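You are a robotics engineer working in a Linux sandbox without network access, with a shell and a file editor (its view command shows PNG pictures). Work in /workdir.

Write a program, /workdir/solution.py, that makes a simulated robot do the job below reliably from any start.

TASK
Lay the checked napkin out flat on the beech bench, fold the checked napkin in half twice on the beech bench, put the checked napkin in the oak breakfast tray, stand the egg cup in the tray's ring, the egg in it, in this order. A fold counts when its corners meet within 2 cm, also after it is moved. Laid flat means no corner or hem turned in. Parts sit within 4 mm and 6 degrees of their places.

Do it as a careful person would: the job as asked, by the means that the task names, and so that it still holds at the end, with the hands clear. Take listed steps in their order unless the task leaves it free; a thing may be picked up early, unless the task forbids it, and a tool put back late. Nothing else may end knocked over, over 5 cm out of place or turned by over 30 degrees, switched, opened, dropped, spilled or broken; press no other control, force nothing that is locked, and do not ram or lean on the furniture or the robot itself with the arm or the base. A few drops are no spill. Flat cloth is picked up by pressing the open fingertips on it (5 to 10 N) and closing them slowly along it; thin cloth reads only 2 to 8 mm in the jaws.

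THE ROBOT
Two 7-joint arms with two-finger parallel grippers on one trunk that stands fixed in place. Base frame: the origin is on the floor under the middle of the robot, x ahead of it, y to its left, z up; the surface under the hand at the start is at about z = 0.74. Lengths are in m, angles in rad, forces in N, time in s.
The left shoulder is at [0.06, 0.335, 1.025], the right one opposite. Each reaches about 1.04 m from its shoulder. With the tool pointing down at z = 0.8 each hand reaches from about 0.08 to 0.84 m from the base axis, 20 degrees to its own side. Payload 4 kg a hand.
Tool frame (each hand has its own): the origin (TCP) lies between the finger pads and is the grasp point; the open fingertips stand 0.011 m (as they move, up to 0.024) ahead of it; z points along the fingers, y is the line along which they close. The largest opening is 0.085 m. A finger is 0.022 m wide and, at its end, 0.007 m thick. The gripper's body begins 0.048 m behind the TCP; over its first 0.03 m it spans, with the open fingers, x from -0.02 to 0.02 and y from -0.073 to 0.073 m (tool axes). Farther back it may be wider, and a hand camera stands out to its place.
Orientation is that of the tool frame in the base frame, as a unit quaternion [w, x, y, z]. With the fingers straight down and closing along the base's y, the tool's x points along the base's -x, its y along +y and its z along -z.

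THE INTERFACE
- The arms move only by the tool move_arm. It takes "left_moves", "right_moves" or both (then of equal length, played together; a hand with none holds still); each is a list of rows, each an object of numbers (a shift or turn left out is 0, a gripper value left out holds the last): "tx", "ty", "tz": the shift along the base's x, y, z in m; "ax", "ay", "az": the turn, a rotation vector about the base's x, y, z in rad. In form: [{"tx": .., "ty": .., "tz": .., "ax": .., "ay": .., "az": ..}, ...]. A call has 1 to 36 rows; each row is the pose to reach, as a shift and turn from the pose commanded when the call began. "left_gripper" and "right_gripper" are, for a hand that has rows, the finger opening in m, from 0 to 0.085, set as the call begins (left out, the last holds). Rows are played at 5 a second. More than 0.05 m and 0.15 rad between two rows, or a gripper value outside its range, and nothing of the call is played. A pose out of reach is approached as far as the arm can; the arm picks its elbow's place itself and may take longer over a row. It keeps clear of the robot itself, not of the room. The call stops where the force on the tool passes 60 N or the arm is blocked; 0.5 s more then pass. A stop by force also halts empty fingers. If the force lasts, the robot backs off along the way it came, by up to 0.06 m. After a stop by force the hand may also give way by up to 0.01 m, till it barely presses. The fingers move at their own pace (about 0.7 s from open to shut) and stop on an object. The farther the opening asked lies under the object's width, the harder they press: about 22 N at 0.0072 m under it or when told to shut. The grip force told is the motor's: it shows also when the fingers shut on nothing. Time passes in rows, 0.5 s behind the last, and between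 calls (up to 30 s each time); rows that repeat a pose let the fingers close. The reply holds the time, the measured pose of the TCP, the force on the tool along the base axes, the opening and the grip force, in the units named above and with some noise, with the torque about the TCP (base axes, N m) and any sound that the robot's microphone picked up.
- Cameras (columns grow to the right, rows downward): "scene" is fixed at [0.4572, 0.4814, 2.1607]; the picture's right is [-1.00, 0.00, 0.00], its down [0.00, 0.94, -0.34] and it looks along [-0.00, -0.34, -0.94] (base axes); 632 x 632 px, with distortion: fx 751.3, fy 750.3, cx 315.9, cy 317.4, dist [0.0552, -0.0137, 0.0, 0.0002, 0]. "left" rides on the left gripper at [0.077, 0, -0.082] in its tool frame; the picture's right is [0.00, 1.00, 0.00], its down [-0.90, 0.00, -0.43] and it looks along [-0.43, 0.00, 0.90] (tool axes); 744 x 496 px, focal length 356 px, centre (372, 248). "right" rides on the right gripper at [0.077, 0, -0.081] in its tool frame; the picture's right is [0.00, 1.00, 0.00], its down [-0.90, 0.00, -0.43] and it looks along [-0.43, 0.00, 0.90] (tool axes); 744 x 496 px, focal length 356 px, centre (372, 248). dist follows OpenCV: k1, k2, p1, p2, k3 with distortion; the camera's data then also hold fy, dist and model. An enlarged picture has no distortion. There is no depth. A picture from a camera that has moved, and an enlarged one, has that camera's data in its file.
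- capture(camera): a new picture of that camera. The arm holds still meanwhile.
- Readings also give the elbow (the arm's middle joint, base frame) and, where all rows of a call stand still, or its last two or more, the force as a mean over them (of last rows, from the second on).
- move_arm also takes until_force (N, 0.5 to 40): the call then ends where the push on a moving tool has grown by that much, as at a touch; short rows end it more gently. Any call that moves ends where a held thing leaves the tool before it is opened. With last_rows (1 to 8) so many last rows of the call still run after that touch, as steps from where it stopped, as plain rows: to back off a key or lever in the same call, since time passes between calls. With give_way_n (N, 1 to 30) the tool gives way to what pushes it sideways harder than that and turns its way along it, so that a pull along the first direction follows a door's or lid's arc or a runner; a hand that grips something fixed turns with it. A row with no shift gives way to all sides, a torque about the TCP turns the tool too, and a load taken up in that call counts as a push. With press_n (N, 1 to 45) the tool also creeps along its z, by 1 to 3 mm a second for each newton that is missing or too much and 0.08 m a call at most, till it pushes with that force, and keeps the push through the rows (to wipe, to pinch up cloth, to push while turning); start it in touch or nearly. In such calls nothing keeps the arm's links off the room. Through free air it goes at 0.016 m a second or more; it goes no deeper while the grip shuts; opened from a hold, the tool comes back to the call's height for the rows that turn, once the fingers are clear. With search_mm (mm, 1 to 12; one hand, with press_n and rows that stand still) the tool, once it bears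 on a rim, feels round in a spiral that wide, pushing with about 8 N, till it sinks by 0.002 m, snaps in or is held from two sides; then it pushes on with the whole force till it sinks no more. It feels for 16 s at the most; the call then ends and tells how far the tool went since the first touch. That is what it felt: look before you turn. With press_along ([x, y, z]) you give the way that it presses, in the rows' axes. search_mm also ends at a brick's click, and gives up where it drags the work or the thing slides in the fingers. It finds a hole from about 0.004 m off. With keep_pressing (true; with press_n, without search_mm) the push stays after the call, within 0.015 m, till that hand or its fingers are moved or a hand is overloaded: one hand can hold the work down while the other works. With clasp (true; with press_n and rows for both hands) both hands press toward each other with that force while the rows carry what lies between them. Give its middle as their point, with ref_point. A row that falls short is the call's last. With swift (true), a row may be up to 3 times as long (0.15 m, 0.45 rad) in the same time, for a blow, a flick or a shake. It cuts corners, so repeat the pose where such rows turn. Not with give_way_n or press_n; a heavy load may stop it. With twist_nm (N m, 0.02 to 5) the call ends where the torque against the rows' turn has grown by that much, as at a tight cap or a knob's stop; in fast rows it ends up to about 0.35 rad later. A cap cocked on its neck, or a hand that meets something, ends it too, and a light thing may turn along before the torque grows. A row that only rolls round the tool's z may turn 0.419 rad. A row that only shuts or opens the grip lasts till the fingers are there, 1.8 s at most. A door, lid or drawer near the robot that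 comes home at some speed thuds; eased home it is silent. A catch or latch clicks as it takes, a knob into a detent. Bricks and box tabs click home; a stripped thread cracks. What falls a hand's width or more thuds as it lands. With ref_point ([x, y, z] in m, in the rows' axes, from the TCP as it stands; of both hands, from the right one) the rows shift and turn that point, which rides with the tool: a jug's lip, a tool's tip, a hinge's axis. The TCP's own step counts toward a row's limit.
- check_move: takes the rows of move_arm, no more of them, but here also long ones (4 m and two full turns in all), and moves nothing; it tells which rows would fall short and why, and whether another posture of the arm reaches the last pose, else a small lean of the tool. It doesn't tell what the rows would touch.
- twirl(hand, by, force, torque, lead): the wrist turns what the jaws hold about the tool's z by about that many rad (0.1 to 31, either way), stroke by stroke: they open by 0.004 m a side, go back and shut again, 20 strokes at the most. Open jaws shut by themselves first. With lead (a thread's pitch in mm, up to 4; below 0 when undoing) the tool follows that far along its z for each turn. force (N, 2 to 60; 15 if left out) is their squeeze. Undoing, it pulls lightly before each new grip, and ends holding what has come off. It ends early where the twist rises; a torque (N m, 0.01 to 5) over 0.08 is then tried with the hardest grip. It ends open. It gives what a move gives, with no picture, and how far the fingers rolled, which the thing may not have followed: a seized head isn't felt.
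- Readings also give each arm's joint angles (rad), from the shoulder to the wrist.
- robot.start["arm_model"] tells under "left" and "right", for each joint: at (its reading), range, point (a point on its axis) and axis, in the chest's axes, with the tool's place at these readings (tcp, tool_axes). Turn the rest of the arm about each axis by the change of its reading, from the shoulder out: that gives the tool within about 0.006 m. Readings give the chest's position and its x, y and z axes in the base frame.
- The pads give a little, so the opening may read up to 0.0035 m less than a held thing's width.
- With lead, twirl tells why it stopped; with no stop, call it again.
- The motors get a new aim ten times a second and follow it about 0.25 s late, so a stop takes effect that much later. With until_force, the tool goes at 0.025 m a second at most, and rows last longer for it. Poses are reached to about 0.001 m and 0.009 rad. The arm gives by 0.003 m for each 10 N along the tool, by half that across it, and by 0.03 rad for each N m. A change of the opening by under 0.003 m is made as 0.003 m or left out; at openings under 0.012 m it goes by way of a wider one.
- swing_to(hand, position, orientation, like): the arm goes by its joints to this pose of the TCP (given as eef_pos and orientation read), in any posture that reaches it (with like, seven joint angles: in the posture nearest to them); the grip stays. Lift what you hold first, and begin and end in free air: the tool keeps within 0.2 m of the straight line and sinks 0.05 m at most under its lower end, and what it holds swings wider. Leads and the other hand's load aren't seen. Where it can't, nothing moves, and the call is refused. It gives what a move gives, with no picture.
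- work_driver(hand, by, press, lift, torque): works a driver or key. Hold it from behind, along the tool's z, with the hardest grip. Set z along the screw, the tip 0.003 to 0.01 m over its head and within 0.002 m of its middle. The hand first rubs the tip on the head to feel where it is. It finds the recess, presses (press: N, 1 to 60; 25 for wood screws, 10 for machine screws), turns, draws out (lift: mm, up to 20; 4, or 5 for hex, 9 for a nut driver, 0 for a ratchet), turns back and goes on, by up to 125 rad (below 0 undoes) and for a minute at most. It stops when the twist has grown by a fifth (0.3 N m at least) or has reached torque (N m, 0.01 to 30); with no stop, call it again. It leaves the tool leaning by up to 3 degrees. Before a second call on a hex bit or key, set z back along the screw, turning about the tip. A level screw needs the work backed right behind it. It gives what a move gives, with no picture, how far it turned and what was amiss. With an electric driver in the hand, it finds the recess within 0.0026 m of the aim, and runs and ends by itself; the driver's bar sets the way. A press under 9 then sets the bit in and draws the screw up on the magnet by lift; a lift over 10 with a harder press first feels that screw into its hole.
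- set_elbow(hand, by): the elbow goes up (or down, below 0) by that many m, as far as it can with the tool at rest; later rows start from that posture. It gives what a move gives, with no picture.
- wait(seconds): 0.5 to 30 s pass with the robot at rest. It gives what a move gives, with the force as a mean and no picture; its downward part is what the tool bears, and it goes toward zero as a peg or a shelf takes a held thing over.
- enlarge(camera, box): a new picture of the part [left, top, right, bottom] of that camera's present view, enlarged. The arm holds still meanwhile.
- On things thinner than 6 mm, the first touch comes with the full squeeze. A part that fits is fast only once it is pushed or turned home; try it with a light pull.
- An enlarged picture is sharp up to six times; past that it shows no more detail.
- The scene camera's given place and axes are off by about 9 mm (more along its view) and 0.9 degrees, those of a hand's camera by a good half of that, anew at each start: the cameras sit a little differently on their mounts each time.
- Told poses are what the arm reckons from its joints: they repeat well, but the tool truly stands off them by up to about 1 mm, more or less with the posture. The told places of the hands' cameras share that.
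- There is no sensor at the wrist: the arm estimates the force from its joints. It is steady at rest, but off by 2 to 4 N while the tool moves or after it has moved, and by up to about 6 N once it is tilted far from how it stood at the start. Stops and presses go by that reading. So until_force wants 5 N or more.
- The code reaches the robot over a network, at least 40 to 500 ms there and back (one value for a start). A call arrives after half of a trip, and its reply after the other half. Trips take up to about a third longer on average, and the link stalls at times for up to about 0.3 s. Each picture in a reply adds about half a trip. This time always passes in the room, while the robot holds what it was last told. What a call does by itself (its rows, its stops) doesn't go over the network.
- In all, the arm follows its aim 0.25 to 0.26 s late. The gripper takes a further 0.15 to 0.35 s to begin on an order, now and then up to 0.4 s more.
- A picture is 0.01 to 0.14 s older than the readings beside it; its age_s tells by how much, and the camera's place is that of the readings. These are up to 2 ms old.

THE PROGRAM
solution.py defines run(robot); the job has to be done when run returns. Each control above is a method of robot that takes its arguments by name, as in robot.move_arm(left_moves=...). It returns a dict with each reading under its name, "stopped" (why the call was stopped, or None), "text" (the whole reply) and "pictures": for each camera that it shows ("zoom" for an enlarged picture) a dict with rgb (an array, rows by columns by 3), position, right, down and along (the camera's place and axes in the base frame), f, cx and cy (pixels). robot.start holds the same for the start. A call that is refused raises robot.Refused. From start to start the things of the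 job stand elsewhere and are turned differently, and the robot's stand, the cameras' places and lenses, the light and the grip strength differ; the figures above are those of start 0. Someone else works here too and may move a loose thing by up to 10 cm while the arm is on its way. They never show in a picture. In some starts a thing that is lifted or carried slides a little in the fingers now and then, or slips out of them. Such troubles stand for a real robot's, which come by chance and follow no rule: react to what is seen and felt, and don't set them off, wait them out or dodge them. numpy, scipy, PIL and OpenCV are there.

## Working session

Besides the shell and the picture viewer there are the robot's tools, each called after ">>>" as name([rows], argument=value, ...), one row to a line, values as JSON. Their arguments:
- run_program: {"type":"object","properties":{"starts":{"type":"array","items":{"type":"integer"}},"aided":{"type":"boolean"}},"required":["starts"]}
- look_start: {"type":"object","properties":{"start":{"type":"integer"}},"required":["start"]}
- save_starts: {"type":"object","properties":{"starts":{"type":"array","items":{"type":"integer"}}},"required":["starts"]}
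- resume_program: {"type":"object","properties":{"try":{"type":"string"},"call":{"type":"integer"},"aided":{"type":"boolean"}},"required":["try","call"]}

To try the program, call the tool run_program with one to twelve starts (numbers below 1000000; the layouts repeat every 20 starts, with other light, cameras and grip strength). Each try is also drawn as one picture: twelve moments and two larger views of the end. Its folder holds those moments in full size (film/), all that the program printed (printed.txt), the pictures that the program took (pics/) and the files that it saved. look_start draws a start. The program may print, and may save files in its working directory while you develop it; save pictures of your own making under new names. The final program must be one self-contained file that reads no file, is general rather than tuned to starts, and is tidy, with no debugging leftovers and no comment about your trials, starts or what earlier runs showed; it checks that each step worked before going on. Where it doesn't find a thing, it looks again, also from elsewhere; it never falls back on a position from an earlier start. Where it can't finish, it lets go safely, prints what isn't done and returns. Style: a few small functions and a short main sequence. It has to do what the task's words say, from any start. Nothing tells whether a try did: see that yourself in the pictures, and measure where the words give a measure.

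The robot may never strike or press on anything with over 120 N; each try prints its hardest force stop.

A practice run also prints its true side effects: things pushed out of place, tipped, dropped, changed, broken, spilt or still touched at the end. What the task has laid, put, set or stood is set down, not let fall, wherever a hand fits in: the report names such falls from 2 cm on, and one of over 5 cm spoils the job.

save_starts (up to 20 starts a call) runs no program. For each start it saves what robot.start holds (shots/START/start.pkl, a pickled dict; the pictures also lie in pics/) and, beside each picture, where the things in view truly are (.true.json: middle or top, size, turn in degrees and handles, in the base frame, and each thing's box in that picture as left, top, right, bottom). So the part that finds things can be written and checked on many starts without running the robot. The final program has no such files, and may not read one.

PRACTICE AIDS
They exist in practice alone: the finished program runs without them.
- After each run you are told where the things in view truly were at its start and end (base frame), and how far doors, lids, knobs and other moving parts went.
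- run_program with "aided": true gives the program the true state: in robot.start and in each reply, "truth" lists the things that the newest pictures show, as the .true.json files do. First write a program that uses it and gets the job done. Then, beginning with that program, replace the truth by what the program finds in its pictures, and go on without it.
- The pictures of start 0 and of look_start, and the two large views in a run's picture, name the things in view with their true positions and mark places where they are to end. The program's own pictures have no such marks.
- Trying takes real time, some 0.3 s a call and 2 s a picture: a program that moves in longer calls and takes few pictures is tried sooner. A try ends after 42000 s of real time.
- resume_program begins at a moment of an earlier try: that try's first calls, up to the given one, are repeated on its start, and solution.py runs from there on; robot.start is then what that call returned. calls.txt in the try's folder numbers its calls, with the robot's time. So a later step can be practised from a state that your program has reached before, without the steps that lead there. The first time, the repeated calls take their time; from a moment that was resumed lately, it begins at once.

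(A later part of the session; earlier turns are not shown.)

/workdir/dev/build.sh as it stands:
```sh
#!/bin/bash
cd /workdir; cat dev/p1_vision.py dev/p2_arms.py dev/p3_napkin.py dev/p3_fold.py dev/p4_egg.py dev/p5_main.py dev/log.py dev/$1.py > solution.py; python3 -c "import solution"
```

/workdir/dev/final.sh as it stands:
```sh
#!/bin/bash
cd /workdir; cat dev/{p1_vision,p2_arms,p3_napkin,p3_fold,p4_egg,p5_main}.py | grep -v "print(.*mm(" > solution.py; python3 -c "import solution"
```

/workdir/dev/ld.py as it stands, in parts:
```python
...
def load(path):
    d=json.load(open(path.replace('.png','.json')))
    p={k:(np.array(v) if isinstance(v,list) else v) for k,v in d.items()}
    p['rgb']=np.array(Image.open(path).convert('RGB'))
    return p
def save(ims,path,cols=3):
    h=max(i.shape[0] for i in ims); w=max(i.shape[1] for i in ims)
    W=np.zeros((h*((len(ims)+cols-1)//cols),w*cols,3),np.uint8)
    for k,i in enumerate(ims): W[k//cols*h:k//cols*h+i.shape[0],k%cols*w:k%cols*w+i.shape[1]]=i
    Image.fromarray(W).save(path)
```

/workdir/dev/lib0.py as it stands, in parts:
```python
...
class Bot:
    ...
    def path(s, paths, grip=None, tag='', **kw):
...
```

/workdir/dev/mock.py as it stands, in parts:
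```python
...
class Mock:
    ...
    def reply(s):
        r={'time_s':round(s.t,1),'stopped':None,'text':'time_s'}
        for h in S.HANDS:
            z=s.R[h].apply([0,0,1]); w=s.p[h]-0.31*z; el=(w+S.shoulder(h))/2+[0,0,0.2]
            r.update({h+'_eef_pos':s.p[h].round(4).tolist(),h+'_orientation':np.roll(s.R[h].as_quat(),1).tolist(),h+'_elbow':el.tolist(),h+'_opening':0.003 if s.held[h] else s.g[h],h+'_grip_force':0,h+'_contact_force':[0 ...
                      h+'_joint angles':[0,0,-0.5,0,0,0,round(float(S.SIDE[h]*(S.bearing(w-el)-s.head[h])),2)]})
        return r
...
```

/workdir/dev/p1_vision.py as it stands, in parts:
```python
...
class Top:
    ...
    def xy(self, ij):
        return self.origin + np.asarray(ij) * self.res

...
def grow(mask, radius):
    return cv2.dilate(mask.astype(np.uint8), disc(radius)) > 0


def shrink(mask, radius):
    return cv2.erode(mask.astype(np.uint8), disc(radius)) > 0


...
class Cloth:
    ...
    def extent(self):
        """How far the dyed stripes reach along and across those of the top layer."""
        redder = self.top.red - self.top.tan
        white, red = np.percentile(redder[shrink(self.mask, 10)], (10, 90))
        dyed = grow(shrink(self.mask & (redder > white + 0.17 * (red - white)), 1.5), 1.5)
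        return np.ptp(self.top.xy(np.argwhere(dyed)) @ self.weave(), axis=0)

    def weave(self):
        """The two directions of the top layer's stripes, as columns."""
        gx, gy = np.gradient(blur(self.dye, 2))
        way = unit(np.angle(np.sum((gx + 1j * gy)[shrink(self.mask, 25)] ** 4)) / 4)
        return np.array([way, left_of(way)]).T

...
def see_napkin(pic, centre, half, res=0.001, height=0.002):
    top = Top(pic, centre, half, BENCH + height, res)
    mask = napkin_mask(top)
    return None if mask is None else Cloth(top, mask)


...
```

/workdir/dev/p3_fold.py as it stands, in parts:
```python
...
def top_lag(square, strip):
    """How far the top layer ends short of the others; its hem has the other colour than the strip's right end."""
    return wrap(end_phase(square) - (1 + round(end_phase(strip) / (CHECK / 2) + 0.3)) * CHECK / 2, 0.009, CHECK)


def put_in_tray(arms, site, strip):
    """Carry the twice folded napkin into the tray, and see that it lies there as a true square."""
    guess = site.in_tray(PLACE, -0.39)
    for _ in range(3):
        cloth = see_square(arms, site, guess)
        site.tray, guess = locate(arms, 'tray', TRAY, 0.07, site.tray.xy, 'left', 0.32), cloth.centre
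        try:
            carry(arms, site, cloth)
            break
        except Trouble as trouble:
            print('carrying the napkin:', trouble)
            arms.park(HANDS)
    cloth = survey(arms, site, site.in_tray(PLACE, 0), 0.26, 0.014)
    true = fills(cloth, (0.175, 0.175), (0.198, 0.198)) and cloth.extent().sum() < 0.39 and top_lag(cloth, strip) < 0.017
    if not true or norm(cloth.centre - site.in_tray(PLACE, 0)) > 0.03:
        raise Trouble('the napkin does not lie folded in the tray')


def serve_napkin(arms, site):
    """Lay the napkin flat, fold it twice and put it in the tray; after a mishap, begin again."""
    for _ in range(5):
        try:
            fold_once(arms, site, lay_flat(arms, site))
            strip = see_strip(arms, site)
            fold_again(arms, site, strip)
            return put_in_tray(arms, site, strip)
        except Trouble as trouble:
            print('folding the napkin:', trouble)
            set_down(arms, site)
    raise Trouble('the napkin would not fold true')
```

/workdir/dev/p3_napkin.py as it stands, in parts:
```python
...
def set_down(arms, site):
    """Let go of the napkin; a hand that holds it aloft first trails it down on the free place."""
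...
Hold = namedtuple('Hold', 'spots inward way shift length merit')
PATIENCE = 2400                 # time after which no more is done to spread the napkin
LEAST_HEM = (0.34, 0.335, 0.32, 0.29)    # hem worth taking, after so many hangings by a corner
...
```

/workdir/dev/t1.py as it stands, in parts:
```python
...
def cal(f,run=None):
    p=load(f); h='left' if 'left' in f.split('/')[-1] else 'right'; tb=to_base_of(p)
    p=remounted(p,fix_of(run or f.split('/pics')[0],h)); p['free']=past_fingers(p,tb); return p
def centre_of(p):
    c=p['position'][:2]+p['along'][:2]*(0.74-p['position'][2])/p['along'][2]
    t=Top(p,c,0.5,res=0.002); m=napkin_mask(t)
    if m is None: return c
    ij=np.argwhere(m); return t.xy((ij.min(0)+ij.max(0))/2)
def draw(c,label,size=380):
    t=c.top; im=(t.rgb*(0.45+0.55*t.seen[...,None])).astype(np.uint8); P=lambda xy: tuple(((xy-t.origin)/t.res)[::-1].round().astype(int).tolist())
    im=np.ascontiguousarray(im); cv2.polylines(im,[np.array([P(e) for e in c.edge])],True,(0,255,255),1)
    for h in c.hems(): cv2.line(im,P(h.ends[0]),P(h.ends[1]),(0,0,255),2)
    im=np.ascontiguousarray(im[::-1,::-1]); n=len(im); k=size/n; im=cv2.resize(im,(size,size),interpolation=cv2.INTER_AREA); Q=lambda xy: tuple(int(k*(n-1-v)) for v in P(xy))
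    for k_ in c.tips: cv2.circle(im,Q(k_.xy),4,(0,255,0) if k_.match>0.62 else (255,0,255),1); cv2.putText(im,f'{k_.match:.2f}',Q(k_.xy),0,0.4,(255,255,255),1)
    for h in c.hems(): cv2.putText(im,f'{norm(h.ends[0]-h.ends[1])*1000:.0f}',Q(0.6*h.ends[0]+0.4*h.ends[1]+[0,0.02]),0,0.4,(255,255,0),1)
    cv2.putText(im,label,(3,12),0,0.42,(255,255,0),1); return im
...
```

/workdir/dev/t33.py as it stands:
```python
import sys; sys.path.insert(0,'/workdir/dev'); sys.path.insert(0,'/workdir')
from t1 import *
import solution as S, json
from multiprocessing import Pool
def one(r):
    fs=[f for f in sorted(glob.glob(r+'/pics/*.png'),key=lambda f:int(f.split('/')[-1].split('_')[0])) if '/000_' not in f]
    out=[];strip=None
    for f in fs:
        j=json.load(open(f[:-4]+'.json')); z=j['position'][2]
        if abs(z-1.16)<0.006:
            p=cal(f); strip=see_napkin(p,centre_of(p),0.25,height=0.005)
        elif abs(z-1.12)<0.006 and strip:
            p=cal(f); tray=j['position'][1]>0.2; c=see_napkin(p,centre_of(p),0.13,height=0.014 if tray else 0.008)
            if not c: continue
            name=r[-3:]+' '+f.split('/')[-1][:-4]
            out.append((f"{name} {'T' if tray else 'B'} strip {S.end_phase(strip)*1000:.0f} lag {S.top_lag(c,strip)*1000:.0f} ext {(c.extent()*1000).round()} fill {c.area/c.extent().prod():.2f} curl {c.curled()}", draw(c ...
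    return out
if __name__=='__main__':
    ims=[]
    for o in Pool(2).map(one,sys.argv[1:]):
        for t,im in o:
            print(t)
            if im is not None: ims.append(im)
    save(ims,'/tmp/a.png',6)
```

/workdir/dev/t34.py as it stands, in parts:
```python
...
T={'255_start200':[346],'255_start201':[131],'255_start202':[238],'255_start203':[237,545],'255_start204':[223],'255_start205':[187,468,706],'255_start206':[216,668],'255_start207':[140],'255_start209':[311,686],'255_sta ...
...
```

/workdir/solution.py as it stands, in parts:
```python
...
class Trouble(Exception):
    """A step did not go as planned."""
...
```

View /tmp/a.png

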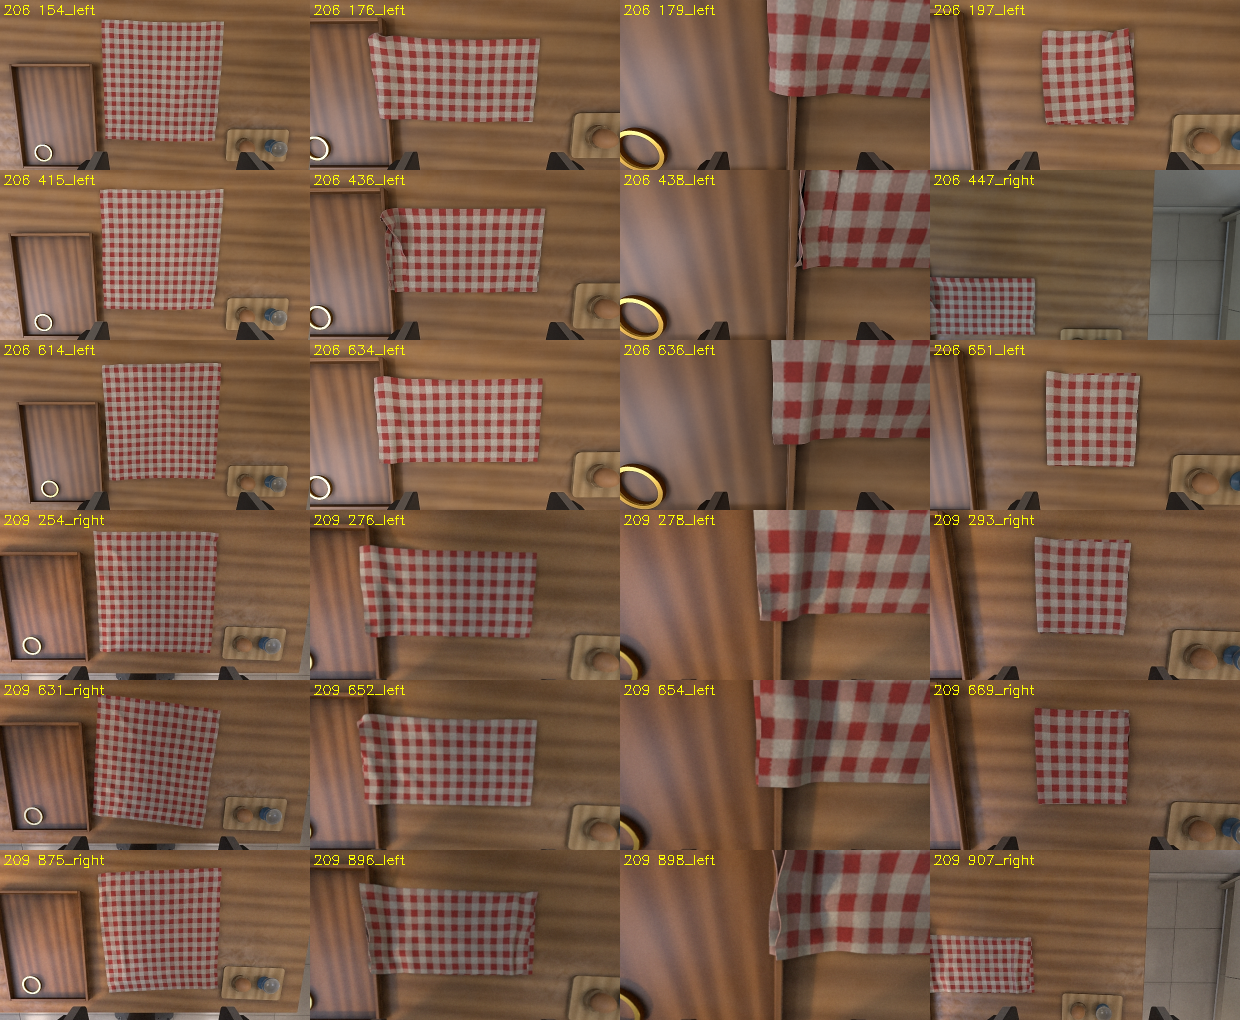

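```bash
cd /workdir/dev; ls ../runs/255_start208/pics/*.png | wc -l; cat > t36.py <<'EOF'
import sys; sys.path.insert(0,'/workdir/dev'); sys.path.insert(0,'/workdir')
from t1 import *
import json
from PIL import Image
ims=[]
r=sys.argv[1]
fs=[f for f in sorted(glob.glob(r+'/pics/*.png'),key=lambda f:int(f.split('/')[-1].split('_')[0])) if '/000_' not in f]
for f in fs:
    z=json.load(open(f[:-4]+'.json'))['position'][2]
    if z>1.25 or 1.1<z<1.17:
        p=cal(f); c=see_napkin(p,centre_of(p),0.27)
        if c: ims.append(draw(c,f.split('/')[-1][:-4],220))
save(ims,'/tmp/a.png',9)
EOF
python3 t36.py ../runs/255_start208; cat > t37.py <<'EOF'
from t34 import *
for r in T:
  for n in T[r]:
    p=cal(f'/workdir/runs/{r}/pics/{n}_left.png'); c=see_napkin(p,centre_of(p),0.2,height=0.014); t=c.top
    redder=t.red-t.tan; core=shrink(c.mask,10); white,red=np.percentile(redder[core],(10,90)); o=[]
    for d in (9,0.6,0.45,0.35):
        dyed=grow(shrink(c.mask&(redder>white+0.17*(red-white))&(t.log[...,0]>np.median(t.log[core,0])-d),1.5),1.5)
        o.append((np.ptp(t.xy(np.argwhere(dyed))@c.weave(),axis=0)*1000).round())
    print(r,n,*o)
EOF
python3 t37.py
```

```text
106
255_start200 346 [190. 190.] [190. 190.] [190. 190.] [190. 189.]
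255_start201 131 [192. 185.] [192. 185.] [191. 185.] [191. 185.]
255_start202 238 [190. 191.] [190. 191.] [189. 191.] [189. 189.]
255_start203 237 [207. 207.] [207. 207.] [207. 207.] [207. 206.]
255_start203 545 [187. 194.] [187. 194.] [187. 193.] [187. 192.]
255_start204 223 [192. 192.] [192. 192.] [192. 191.] [191. 191.]
255_start205 187 [203. 206.] [203. 206.] [202. 205.] [202. 205.]
255_start205 468 [212. 213.] [212. 212.] [212. 211.] [212. 211.]
255_start205 706 [192. 193.] [192. 193.] [191. 193.] [190. 192.]
255_start206 216 [196. 194.] [196. 194.] [196. 194.] [196. 193.]
255_start206 668 [189. 186.] [189. 186.] [189. 186.] [189. 186.]
255_start207 140 [191. 187.] [191. 187.] [191. 187.] [191. 187.]
255_start209 311 [220. 208.] [212. 207.] [212. 207.] [212. 206.]
255_start209 686 [196. 208.] [193. 193.] [193. 191.] [192. 191.]
255_start210 127 [188. 190.] [188. 190.] [188. 190.] [188. 189.]
255_start211 133 [189. 188.] [189. 188.] [188. 188.] [187. 188.]
254_start192 150 [190. 192.] [190. 192.] [190. 192.] [190. 192.]
```

View /tmp/a.png

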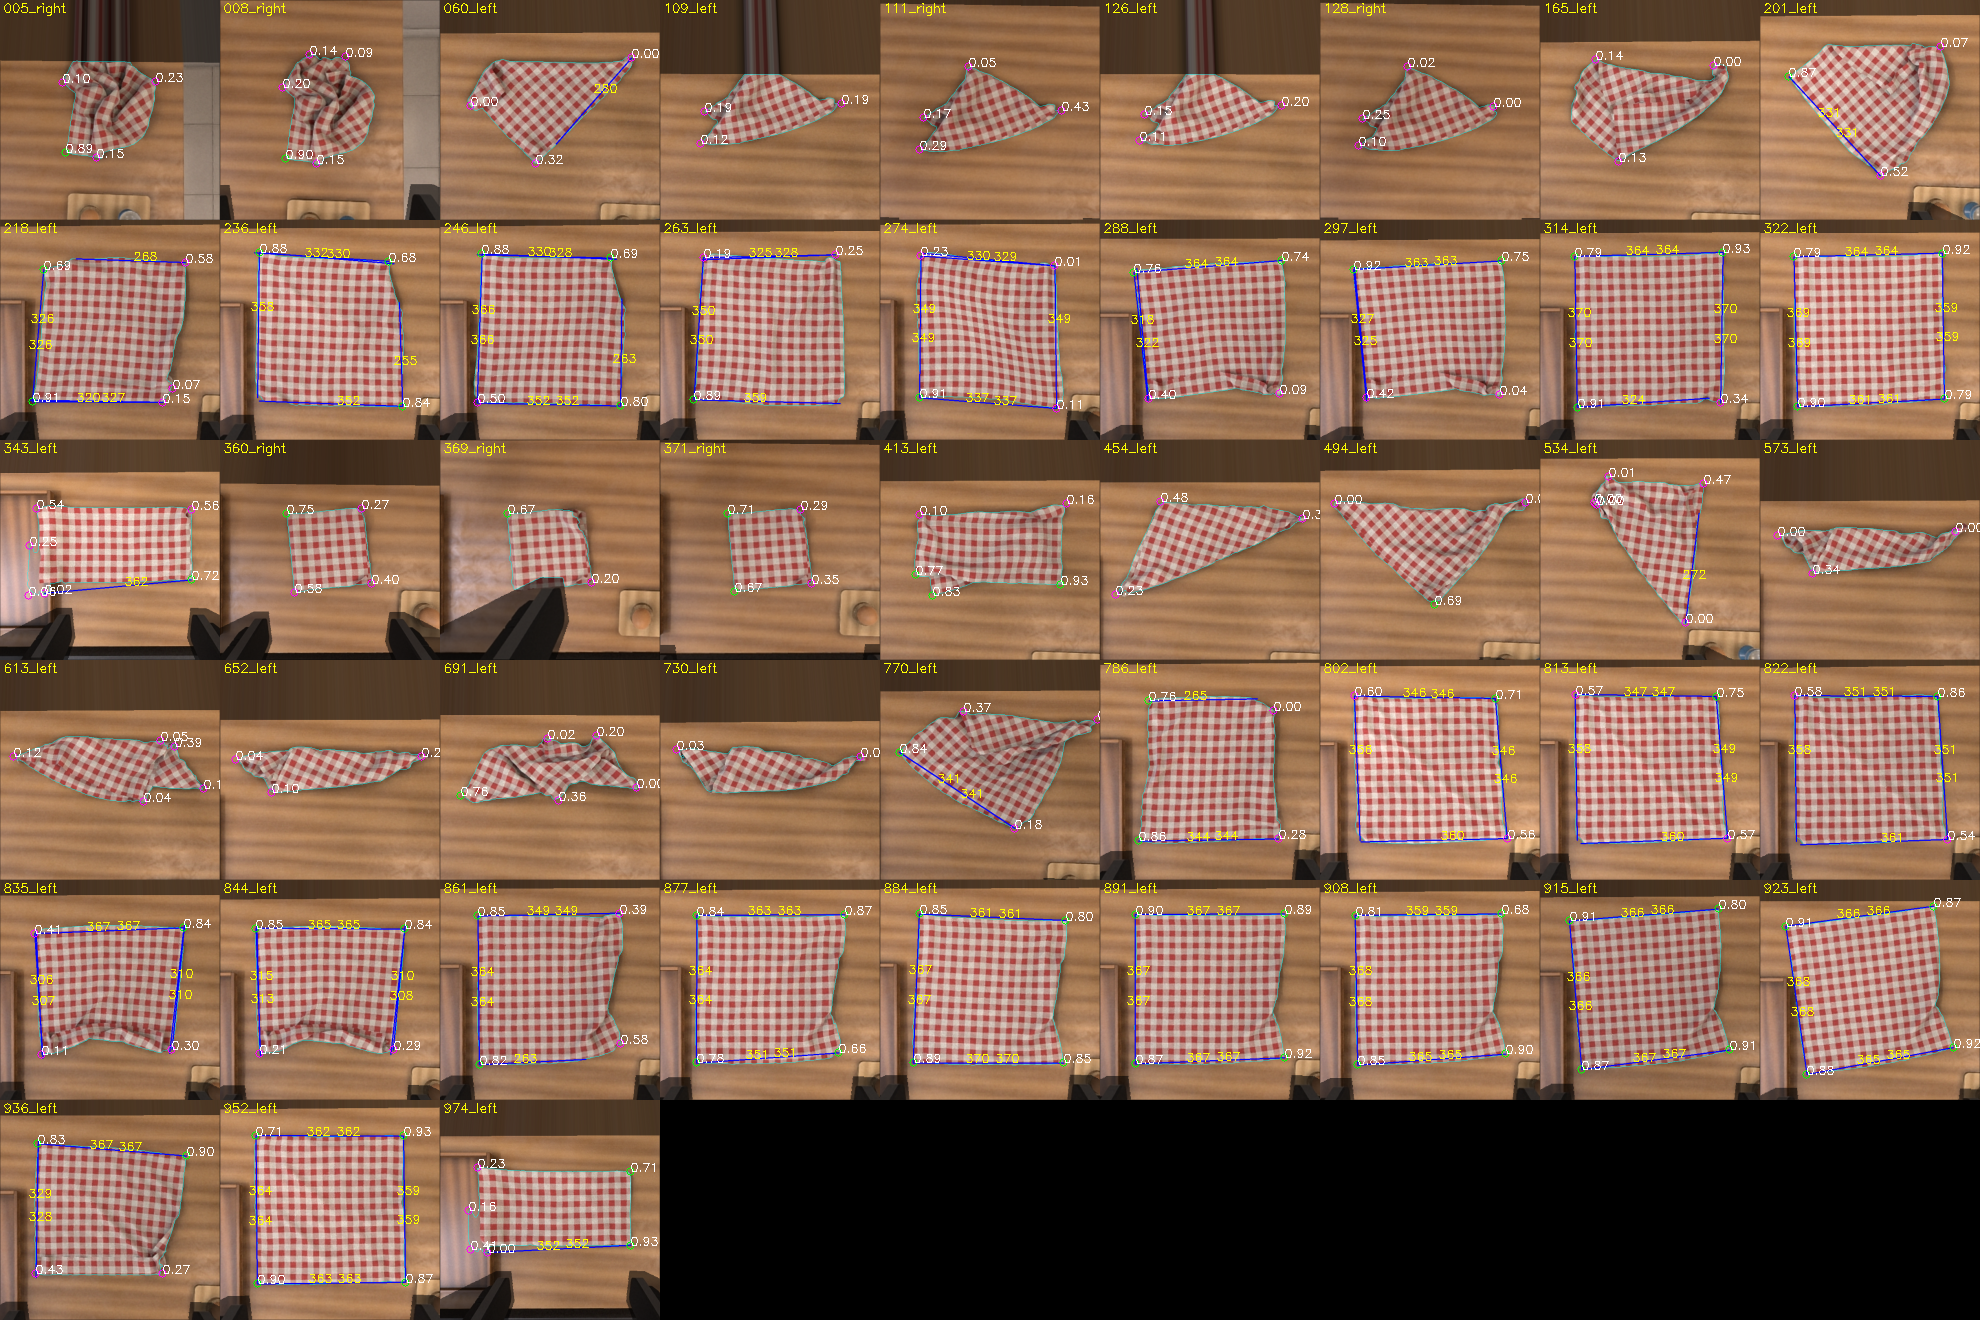

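```bash
cd /workdir/runs/255_start208; ls pics/9[5-9]*.png pics/3[2-6]*.png | tr '\n' ' '; tail -42 calls.txt | tr '\n' ';'; python3 - <<'EOF'
from PIL import Image
import glob
fs=sorted(glob.glob('pics/*.png')); i=[k for k,f in enumerate(fs) if '974' in f][0]; j=[k for k,f in enumerate(fs) if '343' in f][0]
sel=[fs[i-3],fs[i],fs[i+1],fs[j+1],fs[j+4],fs[j+5]]
im=Image.new('RGB',(600*3,400*2))
for i,f in enumerate(sel): im.paste(Image.open(f).resize((600,400)),(600*(i%3),400*(i//3)))
im.save('/tmp/a.png')
EOF
```

```text
pics/322_left.png pics/324_left.png pics/326_left.png pics/328_left.png pics/329_right.png pics/343_left.png pics/345_left.png pics/346_right.png pics/351_left.png pics/358_right.png pics/360_right.png pics/369_right.png pics/952_left.png pics/954_left.png pics/957_left.png pics/959_left.png pics/960_right.png pics/974_left.png pics/976_left.png pics/977_right.png 906 2379.9 s capture;907 2380.1 s capture;908 2383.5 s move_arm;909 2385.9 s move_arm;910 2387.2 s move_arm;911 2388.8 s move_arm;912 2390.6 s move_arm;913 2391.8 s move_arm;914 2393.5 s move_arm;915 2395.3 s move_arm;916 2396.6 s move_arm;917 2398.2 s move_arm;918 2399.0 s move_arm;919 2400.3 s move_arm;920 2402.7 s move_arm;921 2403.6 s move_arm;922 2404.8 s move_arm;923 2407.8 s move_arm;924 2408.6 s move_arm;925 2409.8 s move_arm;926 2411.5 s move_arm;927 2412.3 s move_arm;928 2413.6 s move_arm;929 2415.2 s move_arm;930 2416.0 s move_arm;931 2417.3 s move_arm;932 2418.9 s move_arm;933 2419.8 s move_arm;934 2421.0 s move_arm;935 2422.6 s move_arm;936 2423.5 s move_arm;937 2424.7 s move_arm;938 2426.3 s move_arm;939 2427.2 s move_arm;940 2428.4 s move_arm;941 2430.1 s move_arm;942 2430.9 s move_arm;943 2432.1 s move_arm;944 2433.8 s move_arm;945 2434.6 s move_arm;946 2435.8 s move_arm;947 2437.5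 s move_arm;
```

View /tmp/a.png

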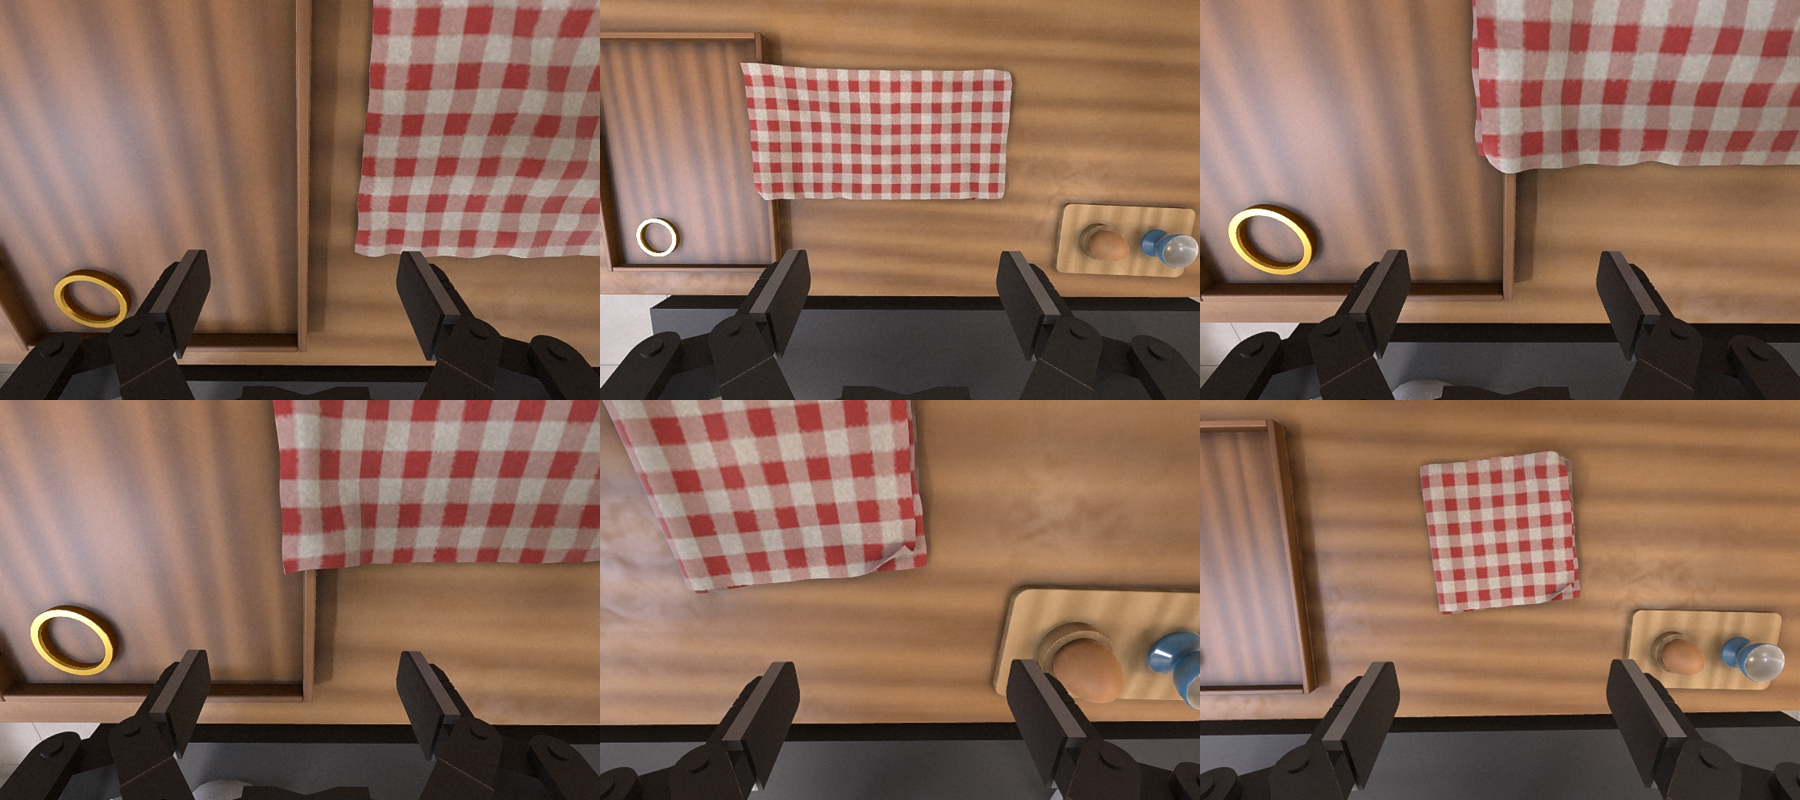

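```bash
cd /workdir/dev; python3 - <<'EOF'
def sub(f,a,b):
    s=open(f).read(); assert s.count(a)==1,a
    open(f,'w').write(s.replace(a,b))
sub('p1_vision.py','''        redder = self.top.red - self.top.tan
        white, red = np.percentile(redder[shrink(self.mask, 10)], (10, 90))
        dyed = grow(shrink(self.mask & (redder > white + 0.17 * (red - white)), 1.5), 1.5)
''','''        redder, core = self.top.red - self.top.tan, shrink(self.mask, 10)
        white, red = np.percentile(redder[core], (10, 90))
        lit = self.top.log[..., 0] > np.median(self.top.log[core, 0]) - 0.6
        dyed = grow(shrink(self.mask & lit & (redder > white + 0.17 * (red - white)), 1.5), 1.5)
''')
sub('p3_fold.py','top_lag(cloth, strip) < 0.017','top_lag(cloth, strip) < 0.012')
sub('p3_fold.py','''    for _ in range(5):
        try:
            fold_once''','''    for _ in range(10):
        try:
            fold_once''')
sub('p3_fold.py','''            set_down(arms, site)
    raise Trouble('the napkin would not fold true')''','''            set_down(arms, site)
        if arms.reply['time_s'] >= PATIENCE:
            break
    raise Trouble('the napkin would not lie flat and fold true')''')
sub('p3_napkin.py','PATIENCE = 2400 ','PATIENCE = 7000 ')
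EOF
./final.sh; cp ../solution.py final_2.py; python3 t33.py ../runs/255_start20[0-59] ../runs/255_start21* | cut -c1-75; python3 - <<'EOF'
import sys; sys.path.insert(0,'/workdir/dev'); sys.path.insert(0,'/workdir')
from t1 import *
import final_1 as A, final_2 as B, json
for r in sorted(glob.glob('/workdir/runs/25[45]_*')):
    for f in sorted(glob.glob(r+'/pics/*_left.png'))[1:]:
        j=json.load(open(f[:-4]+'.json'))
        if abs(j['position'][2]-1.16)<0.008:
            p=cal(f); c=centre_of(p); print(r[-3:],*[(M.see_napkin(p,c,0.25,height=0.005).extent()*1000).round() for M in (A,B)],end='; ')
EOF
sed -i 's/^PATIENCE = 7000 /PATIENCE = 450  /' ../solution.py; diff ../solution.py final_2.py
```

```text
200 329_right B strip 8 lag 7 ext [189. 189.] fill 1.00 curl False
200 346_left T strip 8 lag 5 ext [190. 190.] fill 0.97 curl False
201 111_left B strip 10 lag -1 ext [189. 186.] fill 1.00 curl False
201 131_left T strip 10 lag -1 ext [192. 185.] fill 0.99 curl False
202 220_right B strip -0 lag 0 ext [191. 194.] fill 0.95 curl False
202 238_left T strip -0 lag -0 ext [190. 191.] fill 0.97 curl False
203 219_right B strip -5 lag 5 ext [191. 193.] fill 0.95 curl False
203 237_left T strip -5 lag 22 ext [207. 207.] fill 0.83 curl False
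203 527_right B strip -3 lag 6 ext [187. 195.] fill 0.96 curl False
203 545_left T strip -3 lag 5 ext [187. 194.] fill 0.97 curl False
204 205_left B strip -6 lag -1 ext [190. 191.] fill 0.96 curl False
204 223_left T strip -6 lag -1 ext [192. 192.] fill 0.96 curl False
205 168_right B strip -3 lag -0 ext [192. 190.] fill 0.97 curl False
205 187_left T strip -3 lag 19 ext [203. 206.] fill 0.87 curl False
205 450_right B strip -3 lag 7 ext [189. 192.] fill 0.96 curl False
205 468_left T strip -3 lag 5 ext [212. 212.] fill 0.82 curl False
205 688_right B strip -3 lag 1 ext [189. 192.] fill 0.97 curl False
205 706_left T strip -3 lag 15 ext [192. 193.] fill 0.94 curl False
209 293_right B strip 12 lag -0 ext [188. 187.] fill 1.01 curl False
209 311_left T strip 12 lag 21 ext [213. 207.] fill 0.85 curl False
209 669_right B strip -0 lag -0 ext [193. 195.] fill 0.95 curl False
209 686_left T strip -0 lag 0 ext [193. 193.] fill 0.98 curl False
210 107_right B strip 9 lag -1 ext [185. 187.] fill 1.01 curl False
210 127_left T strip 9 lag -1 ext [188. 190.] fill 0.99 curl False
211 114_right B strip 8 lag -1 ext [189. 190.] fill 0.98 curl False
211 133_left T strip 8 lag -1 ext [189. 188.] fill 0.99 curl False
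188 [220. 397.] [220. 397.]; 189 [212. 397.] [212. 397.]; 190 [225. 403.] [225. 403.]; 191 [226. 398.] [226. 398.]; 192 [214. 381.] [214. 381.]; 193 [202. 385.] [202. 385.]; 194 [218. 379.] [218. 379.]; 196 [194. 402.] [194. 402.]; 199 [201. 398.] [201. 398.]; 200 [198. 382.] [198. 382.]; 201 [225. 395.] [225. 395.]; 202 [196. 377.] [196. 377.]; 203 [221. 405.] [221. 405.]; 203 [224. 405.] [224. 405.]; 204 [224. 405.] [223. 405.]; 205 [200. 401.] [200. 401.]; 205 [202. 401.] [202. 401.]; 205 [211. 402.] [211. 402.]; 206 [194. 381.] [194. 381.]; 206 [192. 364.] [192. 364.]; 206 [225. 398.] [225. 398.]; 207 [227. 399.] [227. 399.]; 208 [217. 391.] [217. 391.]; 209 [226. 382.] [226. 382.]; 209 [209. 382.] [208. 382.]; 209 [203. 379.] [203. 379.]; 210 [220. 398.] [220. 398.]; 211 [219. 396.] [219. 396.]; 835c835
< PATIENCE = 450                  # time after which no more is done to spread the napkin
---
> PATIENCE = 7000                 # time after which no more is done to spread the napkin
```

>>> run_program(starts=[212,213,214,215,216,217,218,219,220,221], aided=false)

```text
start 212: the program ran to its end; ended at 492 s after 190 calls; force stops 0; side effects: none; picture: runs/261_start212/film.png
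truly, at the start (base frame, m): checked napkin middle [0.633, -0.38, 0.761], its own corners [[0.654, -0.326, 0.74], [0.74, -0.392, 0.741], [0.658, -0.467, 0.747], [0.494, -0.309, 0.741]], 23% lying open; beech bench top [0.635, 0.14, 0.74], turned -90.0 degrees; oak breakfast tray top [0.493, 0.32, 0.746], turned -90.0 degrees; egg cup middle [0.331, -0.392, 0.771], turned 78.0 degrees; boiled egg middle [0.352, -0.294, 0.777], turned 6.0 degrees; egg board middle [0.357, -0.338, 0.752], turned 6.0 degrees; oak breakfast tray middle [0.455, 0.32, 0.751], turned -90.0 degrees
truly, at the end (base frame, m): checked napkin middle [0.495, -0.065, 0.746], its own corners [[0.647, -0.252, 0.747], [0.357, -0.213, 0.749], [0.326, 0.117, 0.755], [0.592, 0.052, 0.756]], 74% lying open; beech bench top [0.635, 0.14, 0.74], turned -90.0 degrees; oak breakfast tray top [0.493, 0.32, 0.746], turned -90.0 degrees; egg cup middle [0.331, -0.392, 0.771], turned 78.0 degrees; boiled egg middle [0.352, -0.294, 0.777], turned 6.0 degrees; egg board middle [0.357, -0.338, 0.752], turned 6.0 degrees; oak breakfast tray middle [0.455, 0.32, 0.751], turned -90.0 degrees
spreading the napkin: stopped in row 11 (right hand): the held thing left the tool; the commanded pose is now the measured one
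folding the napkin: the napkin would not lie flat
Stopped, as the napkin would not lie flat and fold true. Not done: the napkin folded in the tray, the egg cup in its ring, the egg in the cup.

start 213: the program ran to its end; ended at 503 s after 181 calls; force stops 0; side effects: none; picture: runs/261_start213/film.png
truly, at the start (base frame, m): checked napkin middle [0.675, -0.354, 0.757], its own corners [[0.703, -0.318, 0.741], [0.77, -0.377, 0.744], [0.679, -0.435, 0.741], [0.551, -0.238, 0.741]], 30% lying open; beech bench top [0.685, 0.14, 0.74], turned -90.0 degrees; oak breakfast tray top [0.543, 0.32, 0.746], turned -90.0 degrees; egg cup middle [0.404, -0.397, 0.771], turned -87.0 degrees; boiled egg middle [0.401, -0.319, 0.777], turned -2.0 degrees; egg board middle [0.399, -0.364, 0.752], turned -2.0 degrees; oak breakfast tray middle [0.505, 0.32, 0.751], turned -90.0 degrees
truly, at the end (base frame, m): checked napkin middle [0.65, -0.106, 0.746], its own corners [[0.591, 0.088, 0.741], [0.553, -0.08, 0.742], [0.718, -0.371, 0.744], [0.499, -0.069, 0.741]], 39% lying open; beech bench top [0.685, 0.14, 0.74], turned -90.0 degrees; oak breakfast tray top [0.543, 0.32, 0.746], turned -90.0 degrees; egg cup middle [0.404, -0.397, 0.771], turned -87.0 degrees; boiled egg middle [0.401, -0.319, 0.777], turned -2.0 degrees; egg board middle [0.399, -0.364, 0.752], turned -2.0 degrees; oak breakfast tray middle [0.505, 0.32, 0.751], turned -90.0 degrees
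spreading the napkin: a pinch took no cloth
spreading the napkin: stopped in row 3 (right hand): the held thing left the tool; the commanded pose is now the measured one
folding the napkin: the napkin would not lie flat
Stopped, as the napkin would not lie flat and fold true. Not done: the napkin folded in the tray, the egg cup in its ring, the egg in the cup.

start 214: the program ran to its end; ended at 484 s after 222 calls; force stops 0; side effects: none; picture: runs/261_start214/film.png
truly, at the start (base frame, m): checked napkin middle [0.579, -0.349, 0.758], its own corners [[0.608, -0.276, 0.745], [0.68, -0.346, 0.743], [0.608, -0.473, 0.741], [0.411, -0.302, 0.741]], 30% lying open; beech bench top [0.585, 0.19, 0.74], turned -90.0 degrees; oak breakfast tray top [0.443, 0.37, 0.746], turned -90.0 degrees; egg cup middle [0.299, -0.333, 0.771], turned -8.0 degrees; boiled egg middle [0.312, -0.244, 0.777], turned -8.0 degrees; egg board middle [0.305, -0.289, 0.752], turned -8.0 degrees; oak breakfast tray middle [0.405, 0.37, 0.751], turned -90.0 degrees
truly, at the end (base frame, m): checked napkin middle [0.498, 0.028, 0.743], its own corners [[0.313, 0.208, 0.741], [0.681, 0.21, 0.75], [0.666, -0.161, 0.741], [0.316, -0.163, 0.741]], 94% lying open; beech bench top [0.585, 0.19, 0.74], turned -90.0 degrees; oak breakfast tray top [0.443, 0.37, 0.746], turned -90.0 degrees; egg cup middle [0.299, -0.333, 0.771], turned -8.0 degrees; boiled egg middle [0.312, -0.244, 0.777], turned -8.0 degrees; oak breakfast tray middle [0.405, 0.37, 0.751], turned -90.0 degrees; egg board middle [0.305, -0.289, 0.752], turned -8.0 degrees
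folding the napkin: the end of the napkin does not jut over the rim
folding the napkin: the napkin would not lie flat
Stopped, as the napkin would not lie flat and fold true. Not done: the napkin folded in the tray, the egg cup in its ring, the egg in the cup.

start 215: the program ran to its end; ended at 353 s after 177 calls; force stops 0; side effects: none; picture: runs/261_start215/film.png
truly, at the start (base frame, m): checked napkin middle [0.567, -0.251, 0.759], its own corners [[0.603, -0.199, 0.741], [0.666, -0.286, 0.742], [0.574, -0.322, 0.742], [0.423, -0.173, 0.741]], 27% lying open; beech bench top [0.585, 0.24, 0.74], turned -90.0 degrees; oak breakfast tray top [0.443, 0.42, 0.746], turned -90.0 degrees; egg cup middle [0.279, -0.292, 0.771], turned 57.0 degrees; boiled egg middle [0.301, -0.195, 0.777], turned 2.0 degrees; egg board middle [0.303, -0.24, 0.752], turned 2.0 degrees; oak breakfast tray middle [0.405, 0.42, 0.751], turned -90.0 degrees
truly, at the end (base frame, m): checked napkin middle [0.443, 0.42, 0.748], its own corners [[0.356, 0.329, 0.748], [0.356, 0.324, 0.749], [0.357, 0.326, 0.75], [0.357, 0.328, 0.747]], 26% lying open; beech bench top [0.585, 0.24, 0.74], turned -90.0 degrees; oak breakfast tray top [0.443, 0.42, 0.746], turned -90.0 degrees; egg cup middle [0.288, 0.475, 0.767], turned 160.0 degrees; boiled egg middle [0.288, 0.475, 0.794], turned 99.0 degrees; oak breakfast tray middle [0.405, 0.42, 0.751], turned -90.0 degrees; egg board middle [0.303, -0.239, 0.752], turned 2.0 degrees
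spreading the napkin: stopped in row 10 (right hand): the held thing left the tool; the commanded pose is now the measured one

start 216: the program ran to its end; ended at 309 s after 152 calls; force stops 0; side effects: none; picture: runs/261_start216/film.png
truly, at the start (base frame, m): checked napkin middle [0.656, -0.257, 0.759], its own corners [[0.701, -0.223, 0.741], [0.742, -0.324, 0.744], [0.633, -0.336, 0.741], [0.548, -0.121, 0.741]], 28% lying open; beech bench top [0.685, 0.19, 0.74], turned -90.0 degrees; oak breakfast tray top [0.543, 0.37, 0.746], turned -90.0 degrees; egg cup middle [0.401, -0.342, 0.771], turned 19.0 degrees; boiled egg middle [0.383, -0.265, 0.777], turned 9.0 degrees; oak breakfast tray middle [0.505, 0.37, 0.751], turned -90.0 degrees; egg board middle [0.39, -0.31, 0.752], turned 9.0 degrees
truly, at the end (base frame, m): checked napkin middle [0.538, 0.368, 0.749], its own corners [[0.453, 0.278, 0.748], [0.447, 0.276, 0.749], [0.449, 0.276, 0.753], [0.454, 0.277, 0.747]], 25% lying open; beech bench top [0.685, 0.19, 0.74], turned -90.0 degrees; oak breakfast tray top [0.543, 0.369, 0.746], turned -90.0 degrees; egg cup middle [0.388, 0.423, 0.767], turned 68.0 degrees; boiled egg middle [0.388, 0.423, 0.794], turned 85.0 degrees; oak breakfast tray middle [0.505, 0.369, 0.751], turned -90.0 degrees; egg board middle [0.39, -0.31, 0.752], turned 9.0 degrees

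start 217: the program ran to its end; ended at 503 s after 203 calls; force stops 0; side effects: none; picture: runs/261_start217/film.png
truly, at the start (base frame, m): checked napkin middle [0.702, -0.287, 0.762], its own corners [[0.746, -0.262, 0.741], [0.788, -0.345, 0.765], [0.657, -0.344, 0.747], [0.614, -0.151, 0.741]], 21% lying open; beech bench top [0.685, 0.19, 0.74], turned -90.0 degrees; oak breakfast tray top [0.543, 0.37, 0.746], turned -90.0 degrees; egg cup middle [0.381, -0.35, 0.771], turned -11.0 degrees; boiled egg middle [0.397, -0.261, 0.777], turned -11.0 degrees; egg board middle [0.389, -0.305, 0.752], turned -11.0 degrees; oak breakfast tray middle [0.505, 0.37, 0.751], turned -90.0 degrees
truly, at the end (base frame, m): checked napkin middle [0.542, 0.372, 0.748], its own corners [[0.456, 0.279, 0.747], [0.454, 0.282, 0.752], [0.454, 0.28, 0.753], [0.456, 0.28, 0.747]], 26% lying open; beech bench top [0.685, 0.19, 0.74], turned -90.0 degrees; oak breakfast tray top [0.543, 0.371, 0.746], turned -90.0 degrees; egg cup middle [0.388, 0.426, 0.767], turned 91.0 degrees; boiled egg middle [0.389, 0.426, 0.794], turned 66.0 degrees; oak breakfast tray middle [0.505, 0.371, 0.751], turned -90.0 degrees; egg board middle [0.389, -0.305, 0.752], turned -11.0 degrees
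placing the egg cup: the egg cup is borne too high

start 218: the program ran to its end; ended at 473 s after 174 calls; force stops 0; side effects: none; picture: runs/261_start218/film.png
truly, at the start (base frame, m): checked napkin middle [0.62, -0.394, 0.759], its own corners [[0.667, -0.35, 0.74], [0.689, -0.465, 0.741], [0.603, -0.498, 0.741], [0.534, -0.266, 0.741]], 27% lying open; beech bench top [0.635, 0.09, 0.74], turned -90.0 degrees; oak breakfast tray top [0.493, 0.27, 0.746], turned -90.0 degrees; egg cup middle [0.317, -0.421, 0.771], turned 179.0 degrees; boiled egg middle [0.342, -0.343, 0.777], turned 7.0 degrees; egg board middle [0.347, -0.388, 0.752], turned 7.0 degrees; oak breakfast tray middle [0.455, 0.27, 0.751], turned -90.0 degrees
truly, at the end (base frame, m): checked napkin middle [0.5, -0.079, 0.746], its own corners [[0.319, -0.247, 0.741], [0.679, -0.24, 0.741], [0.673, 0.011, 0.763], [0.392, 0.025, 0.741]], 74% lying open; beech bench top [0.635, 0.09, 0.74], turned -90.0 degrees; oak breakfast tray top [0.493, 0.27, 0.746], turned -90.0 degrees; egg cup middle [0.317, -0.421, 0.771], turned 179.0 degrees; boiled egg middle [0.342, -0.343, 0.777], turned 7.0 degrees; egg board middle [0.347, -0.388, 0.752], turned 7.0 degrees; oak breakfast tray middle [0.455, 0.27, 0.751], turned -90.0 degrees
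folding the napkin: the napkin would not lie flat
Stopped, as the napkin would not lie flat and fold true. Not done: the napkin folded in the tray, the egg cup in its ring, the egg in the cup.

start 219: the program ran to its end; ended at 330 s after 163 calls; force stops 0; side effects: none; picture: runs/261_start219/film.png
truly, at the start (base frame, m): checked napkin middle [0.681, -0.225, 0.757], its own corners [[0.708, -0.175, 0.74], [0.768, -0.28, 0.754], [0.668, -0.316, 0.741], [0.555, -0.125, 0.742]], 30% lying open; beech bench top [0.685, 0.29, 0.74], turned -90.0 degrees; oak breakfast tray top [0.543, 0.47, 0.746], turned -90.0 degrees; egg cup middle [0.37, -0.221, 0.771], turned 134.0 degrees; boiled egg middle [0.414, -0.144, 0.777], turned 1.0 degrees; egg board middle [0.415, -0.189, 0.752], turned 1.0 degrees; oak breakfast tray middle [0.505, 0.47, 0.751], turned -90.0 degrees
truly, at the end (base frame, m): checked napkin middle [0.54, 0.473, 0.748], its own corners [[0.454, 0.382, 0.748], [0.452, 0.379, 0.749], [0.452, 0.381, 0.75], [0.456, 0.383, 0.747]], 26% lying open; beech bench top [0.685, 0.29, 0.74], turned -90.0 degrees; oak breakfast tray top [0.543, 0.47, 0.746], turned -90.0 degrees; egg cup middle [0.387, 0.525, 0.767], turned -135.0 degrees; boiled egg middle [0.387, 0.525, 0.794], turned 82.0 degrees; oak breakfast tray middle [0.505, 0.47, 0.751], turned -90.0 degrees; egg board middle [0.416, -0.188, 0.752], turned 0.0 degrees

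start 220: the program ran to its end; ended at 611 s after 261 calls; force stops 0; side effects: none; picture: runs/261_start220/film.png
truly, at the start (base frame, m): checked napkin middle [0.657, -0.38, 0.758], its own corners [[0.707, -0.352, 0.74], [0.75, -0.432, 0.742], [0.629, -0.442, 0.74], [0.566, -0.247, 0.741]], 27% lying open; beech bench top [0.685, 0.14, 0.74], turned -90.0 degrees; oak breakfast tray top [0.543, 0.32, 0.746], turned -90.0 degrees; egg cup middle [0.405, -0.385, 0.771], turned 0.0 degrees; boiled egg middle [0.405, -0.295, 0.777], turned 0.0 degrees; egg board middle [0.405, -0.34, 0.752], turned 0.0 degrees; oak breakfast tray middle [0.505, 0.32, 0.751], turned -90.0 degrees
truly, at the end (base frame, m): checked napkin middle [0.545, 0.325, 0.749], its own corners [[0.458, 0.233, 0.748], [0.469, 0.226, 0.748], [0.461, 0.227, 0.747], [0.459, 0.231, 0.747]], 25% lying open; beech bench top [0.685, 0.14, 0.74], turned -90.0 degrees; oak breakfast tray top [0.543, 0.32, 0.746], turned -90.0 degrees; egg cup middle [0.388, 0.374, 0.767], turned 45.0 degrees; boiled egg middle [0.388, 0.374, 0.794], turned 60.0 degrees; egg board middle [0.406, -0.34, 0.752], turned 0.0 degrees; oak breakfast tray middle [0.505, 0.32, 0.751], turned -90.0 degrees
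spreading the napkin: a pinch took no cloth

start 221: the program ran to its end; ended at 474 s after 165 calls; force stops 0; side effects: none; picture: runs/261_start221/film.png
truly, at the start (base frame, m): checked napkin middle [0.663, -0.198, 0.757], its own corners [[0.692, -0.161, 0.741], [0.765, -0.231, 0.741], [0.7, -0.305, 0.741], [0.517, -0.113, 0.741]], 31% lying open; beech bench top [0.685, 0.24, 0.74], turned -90.0 degrees; oak breakfast tray top [0.543, 0.42, 0.746], turned -90.0 degrees; egg cup middle [0.369, -0.265, 0.771], turned -38.0 degrees; boiled egg middle [0.369, -0.183, 0.777], turned 56.0 degrees; egg board middle [0.415, -0.24, 0.752], turned 0.0 degrees; oak breakfast tray middle [0.505, 0.42, 0.751], turned -90.0 degrees
truly, at the end (base frame, m): checked napkin middle [0.496, 0.073, 0.742], its own corners [[0.673, 0.264, 0.741], [0.304, 0.251, 0.741], [0.317, -0.121, 0.741], [0.684, -0.102, 0.753]], 97% lying open; beech bench top [0.685, 0.24, 0.74], turned -90.0 degrees; oak breakfast tray top [0.543, 0.42, 0.746], turned -90.0 degrees; egg cup middle [0.369, -0.265, 0.771], turned -38.0 degrees; boiled egg middle [0.369, -0.183, 0.777], turned 56.0 degrees; oak breakfast tray middle [0.505, 0.42, 0.751], turned -90.0 degrees; egg board middle [0.415, -0.24, 0.752], turned 0.0 degrees
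spreading the napkin: a pinch took no cloth
folding the napkin: the napkin would not lie flat
Stopped, as the napkin would not lie flat and fold true. Not done: the napkin folded in the tray, the egg cup in its ring, the egg in the cup.
```

```bash
cd /workdir; cp dev/final_2.py solution.py; grep -n "^PATIENCE" solution.py
```

```text
835:PATIENCE = 7000                 # time after which no more is done to spread the napkin
```

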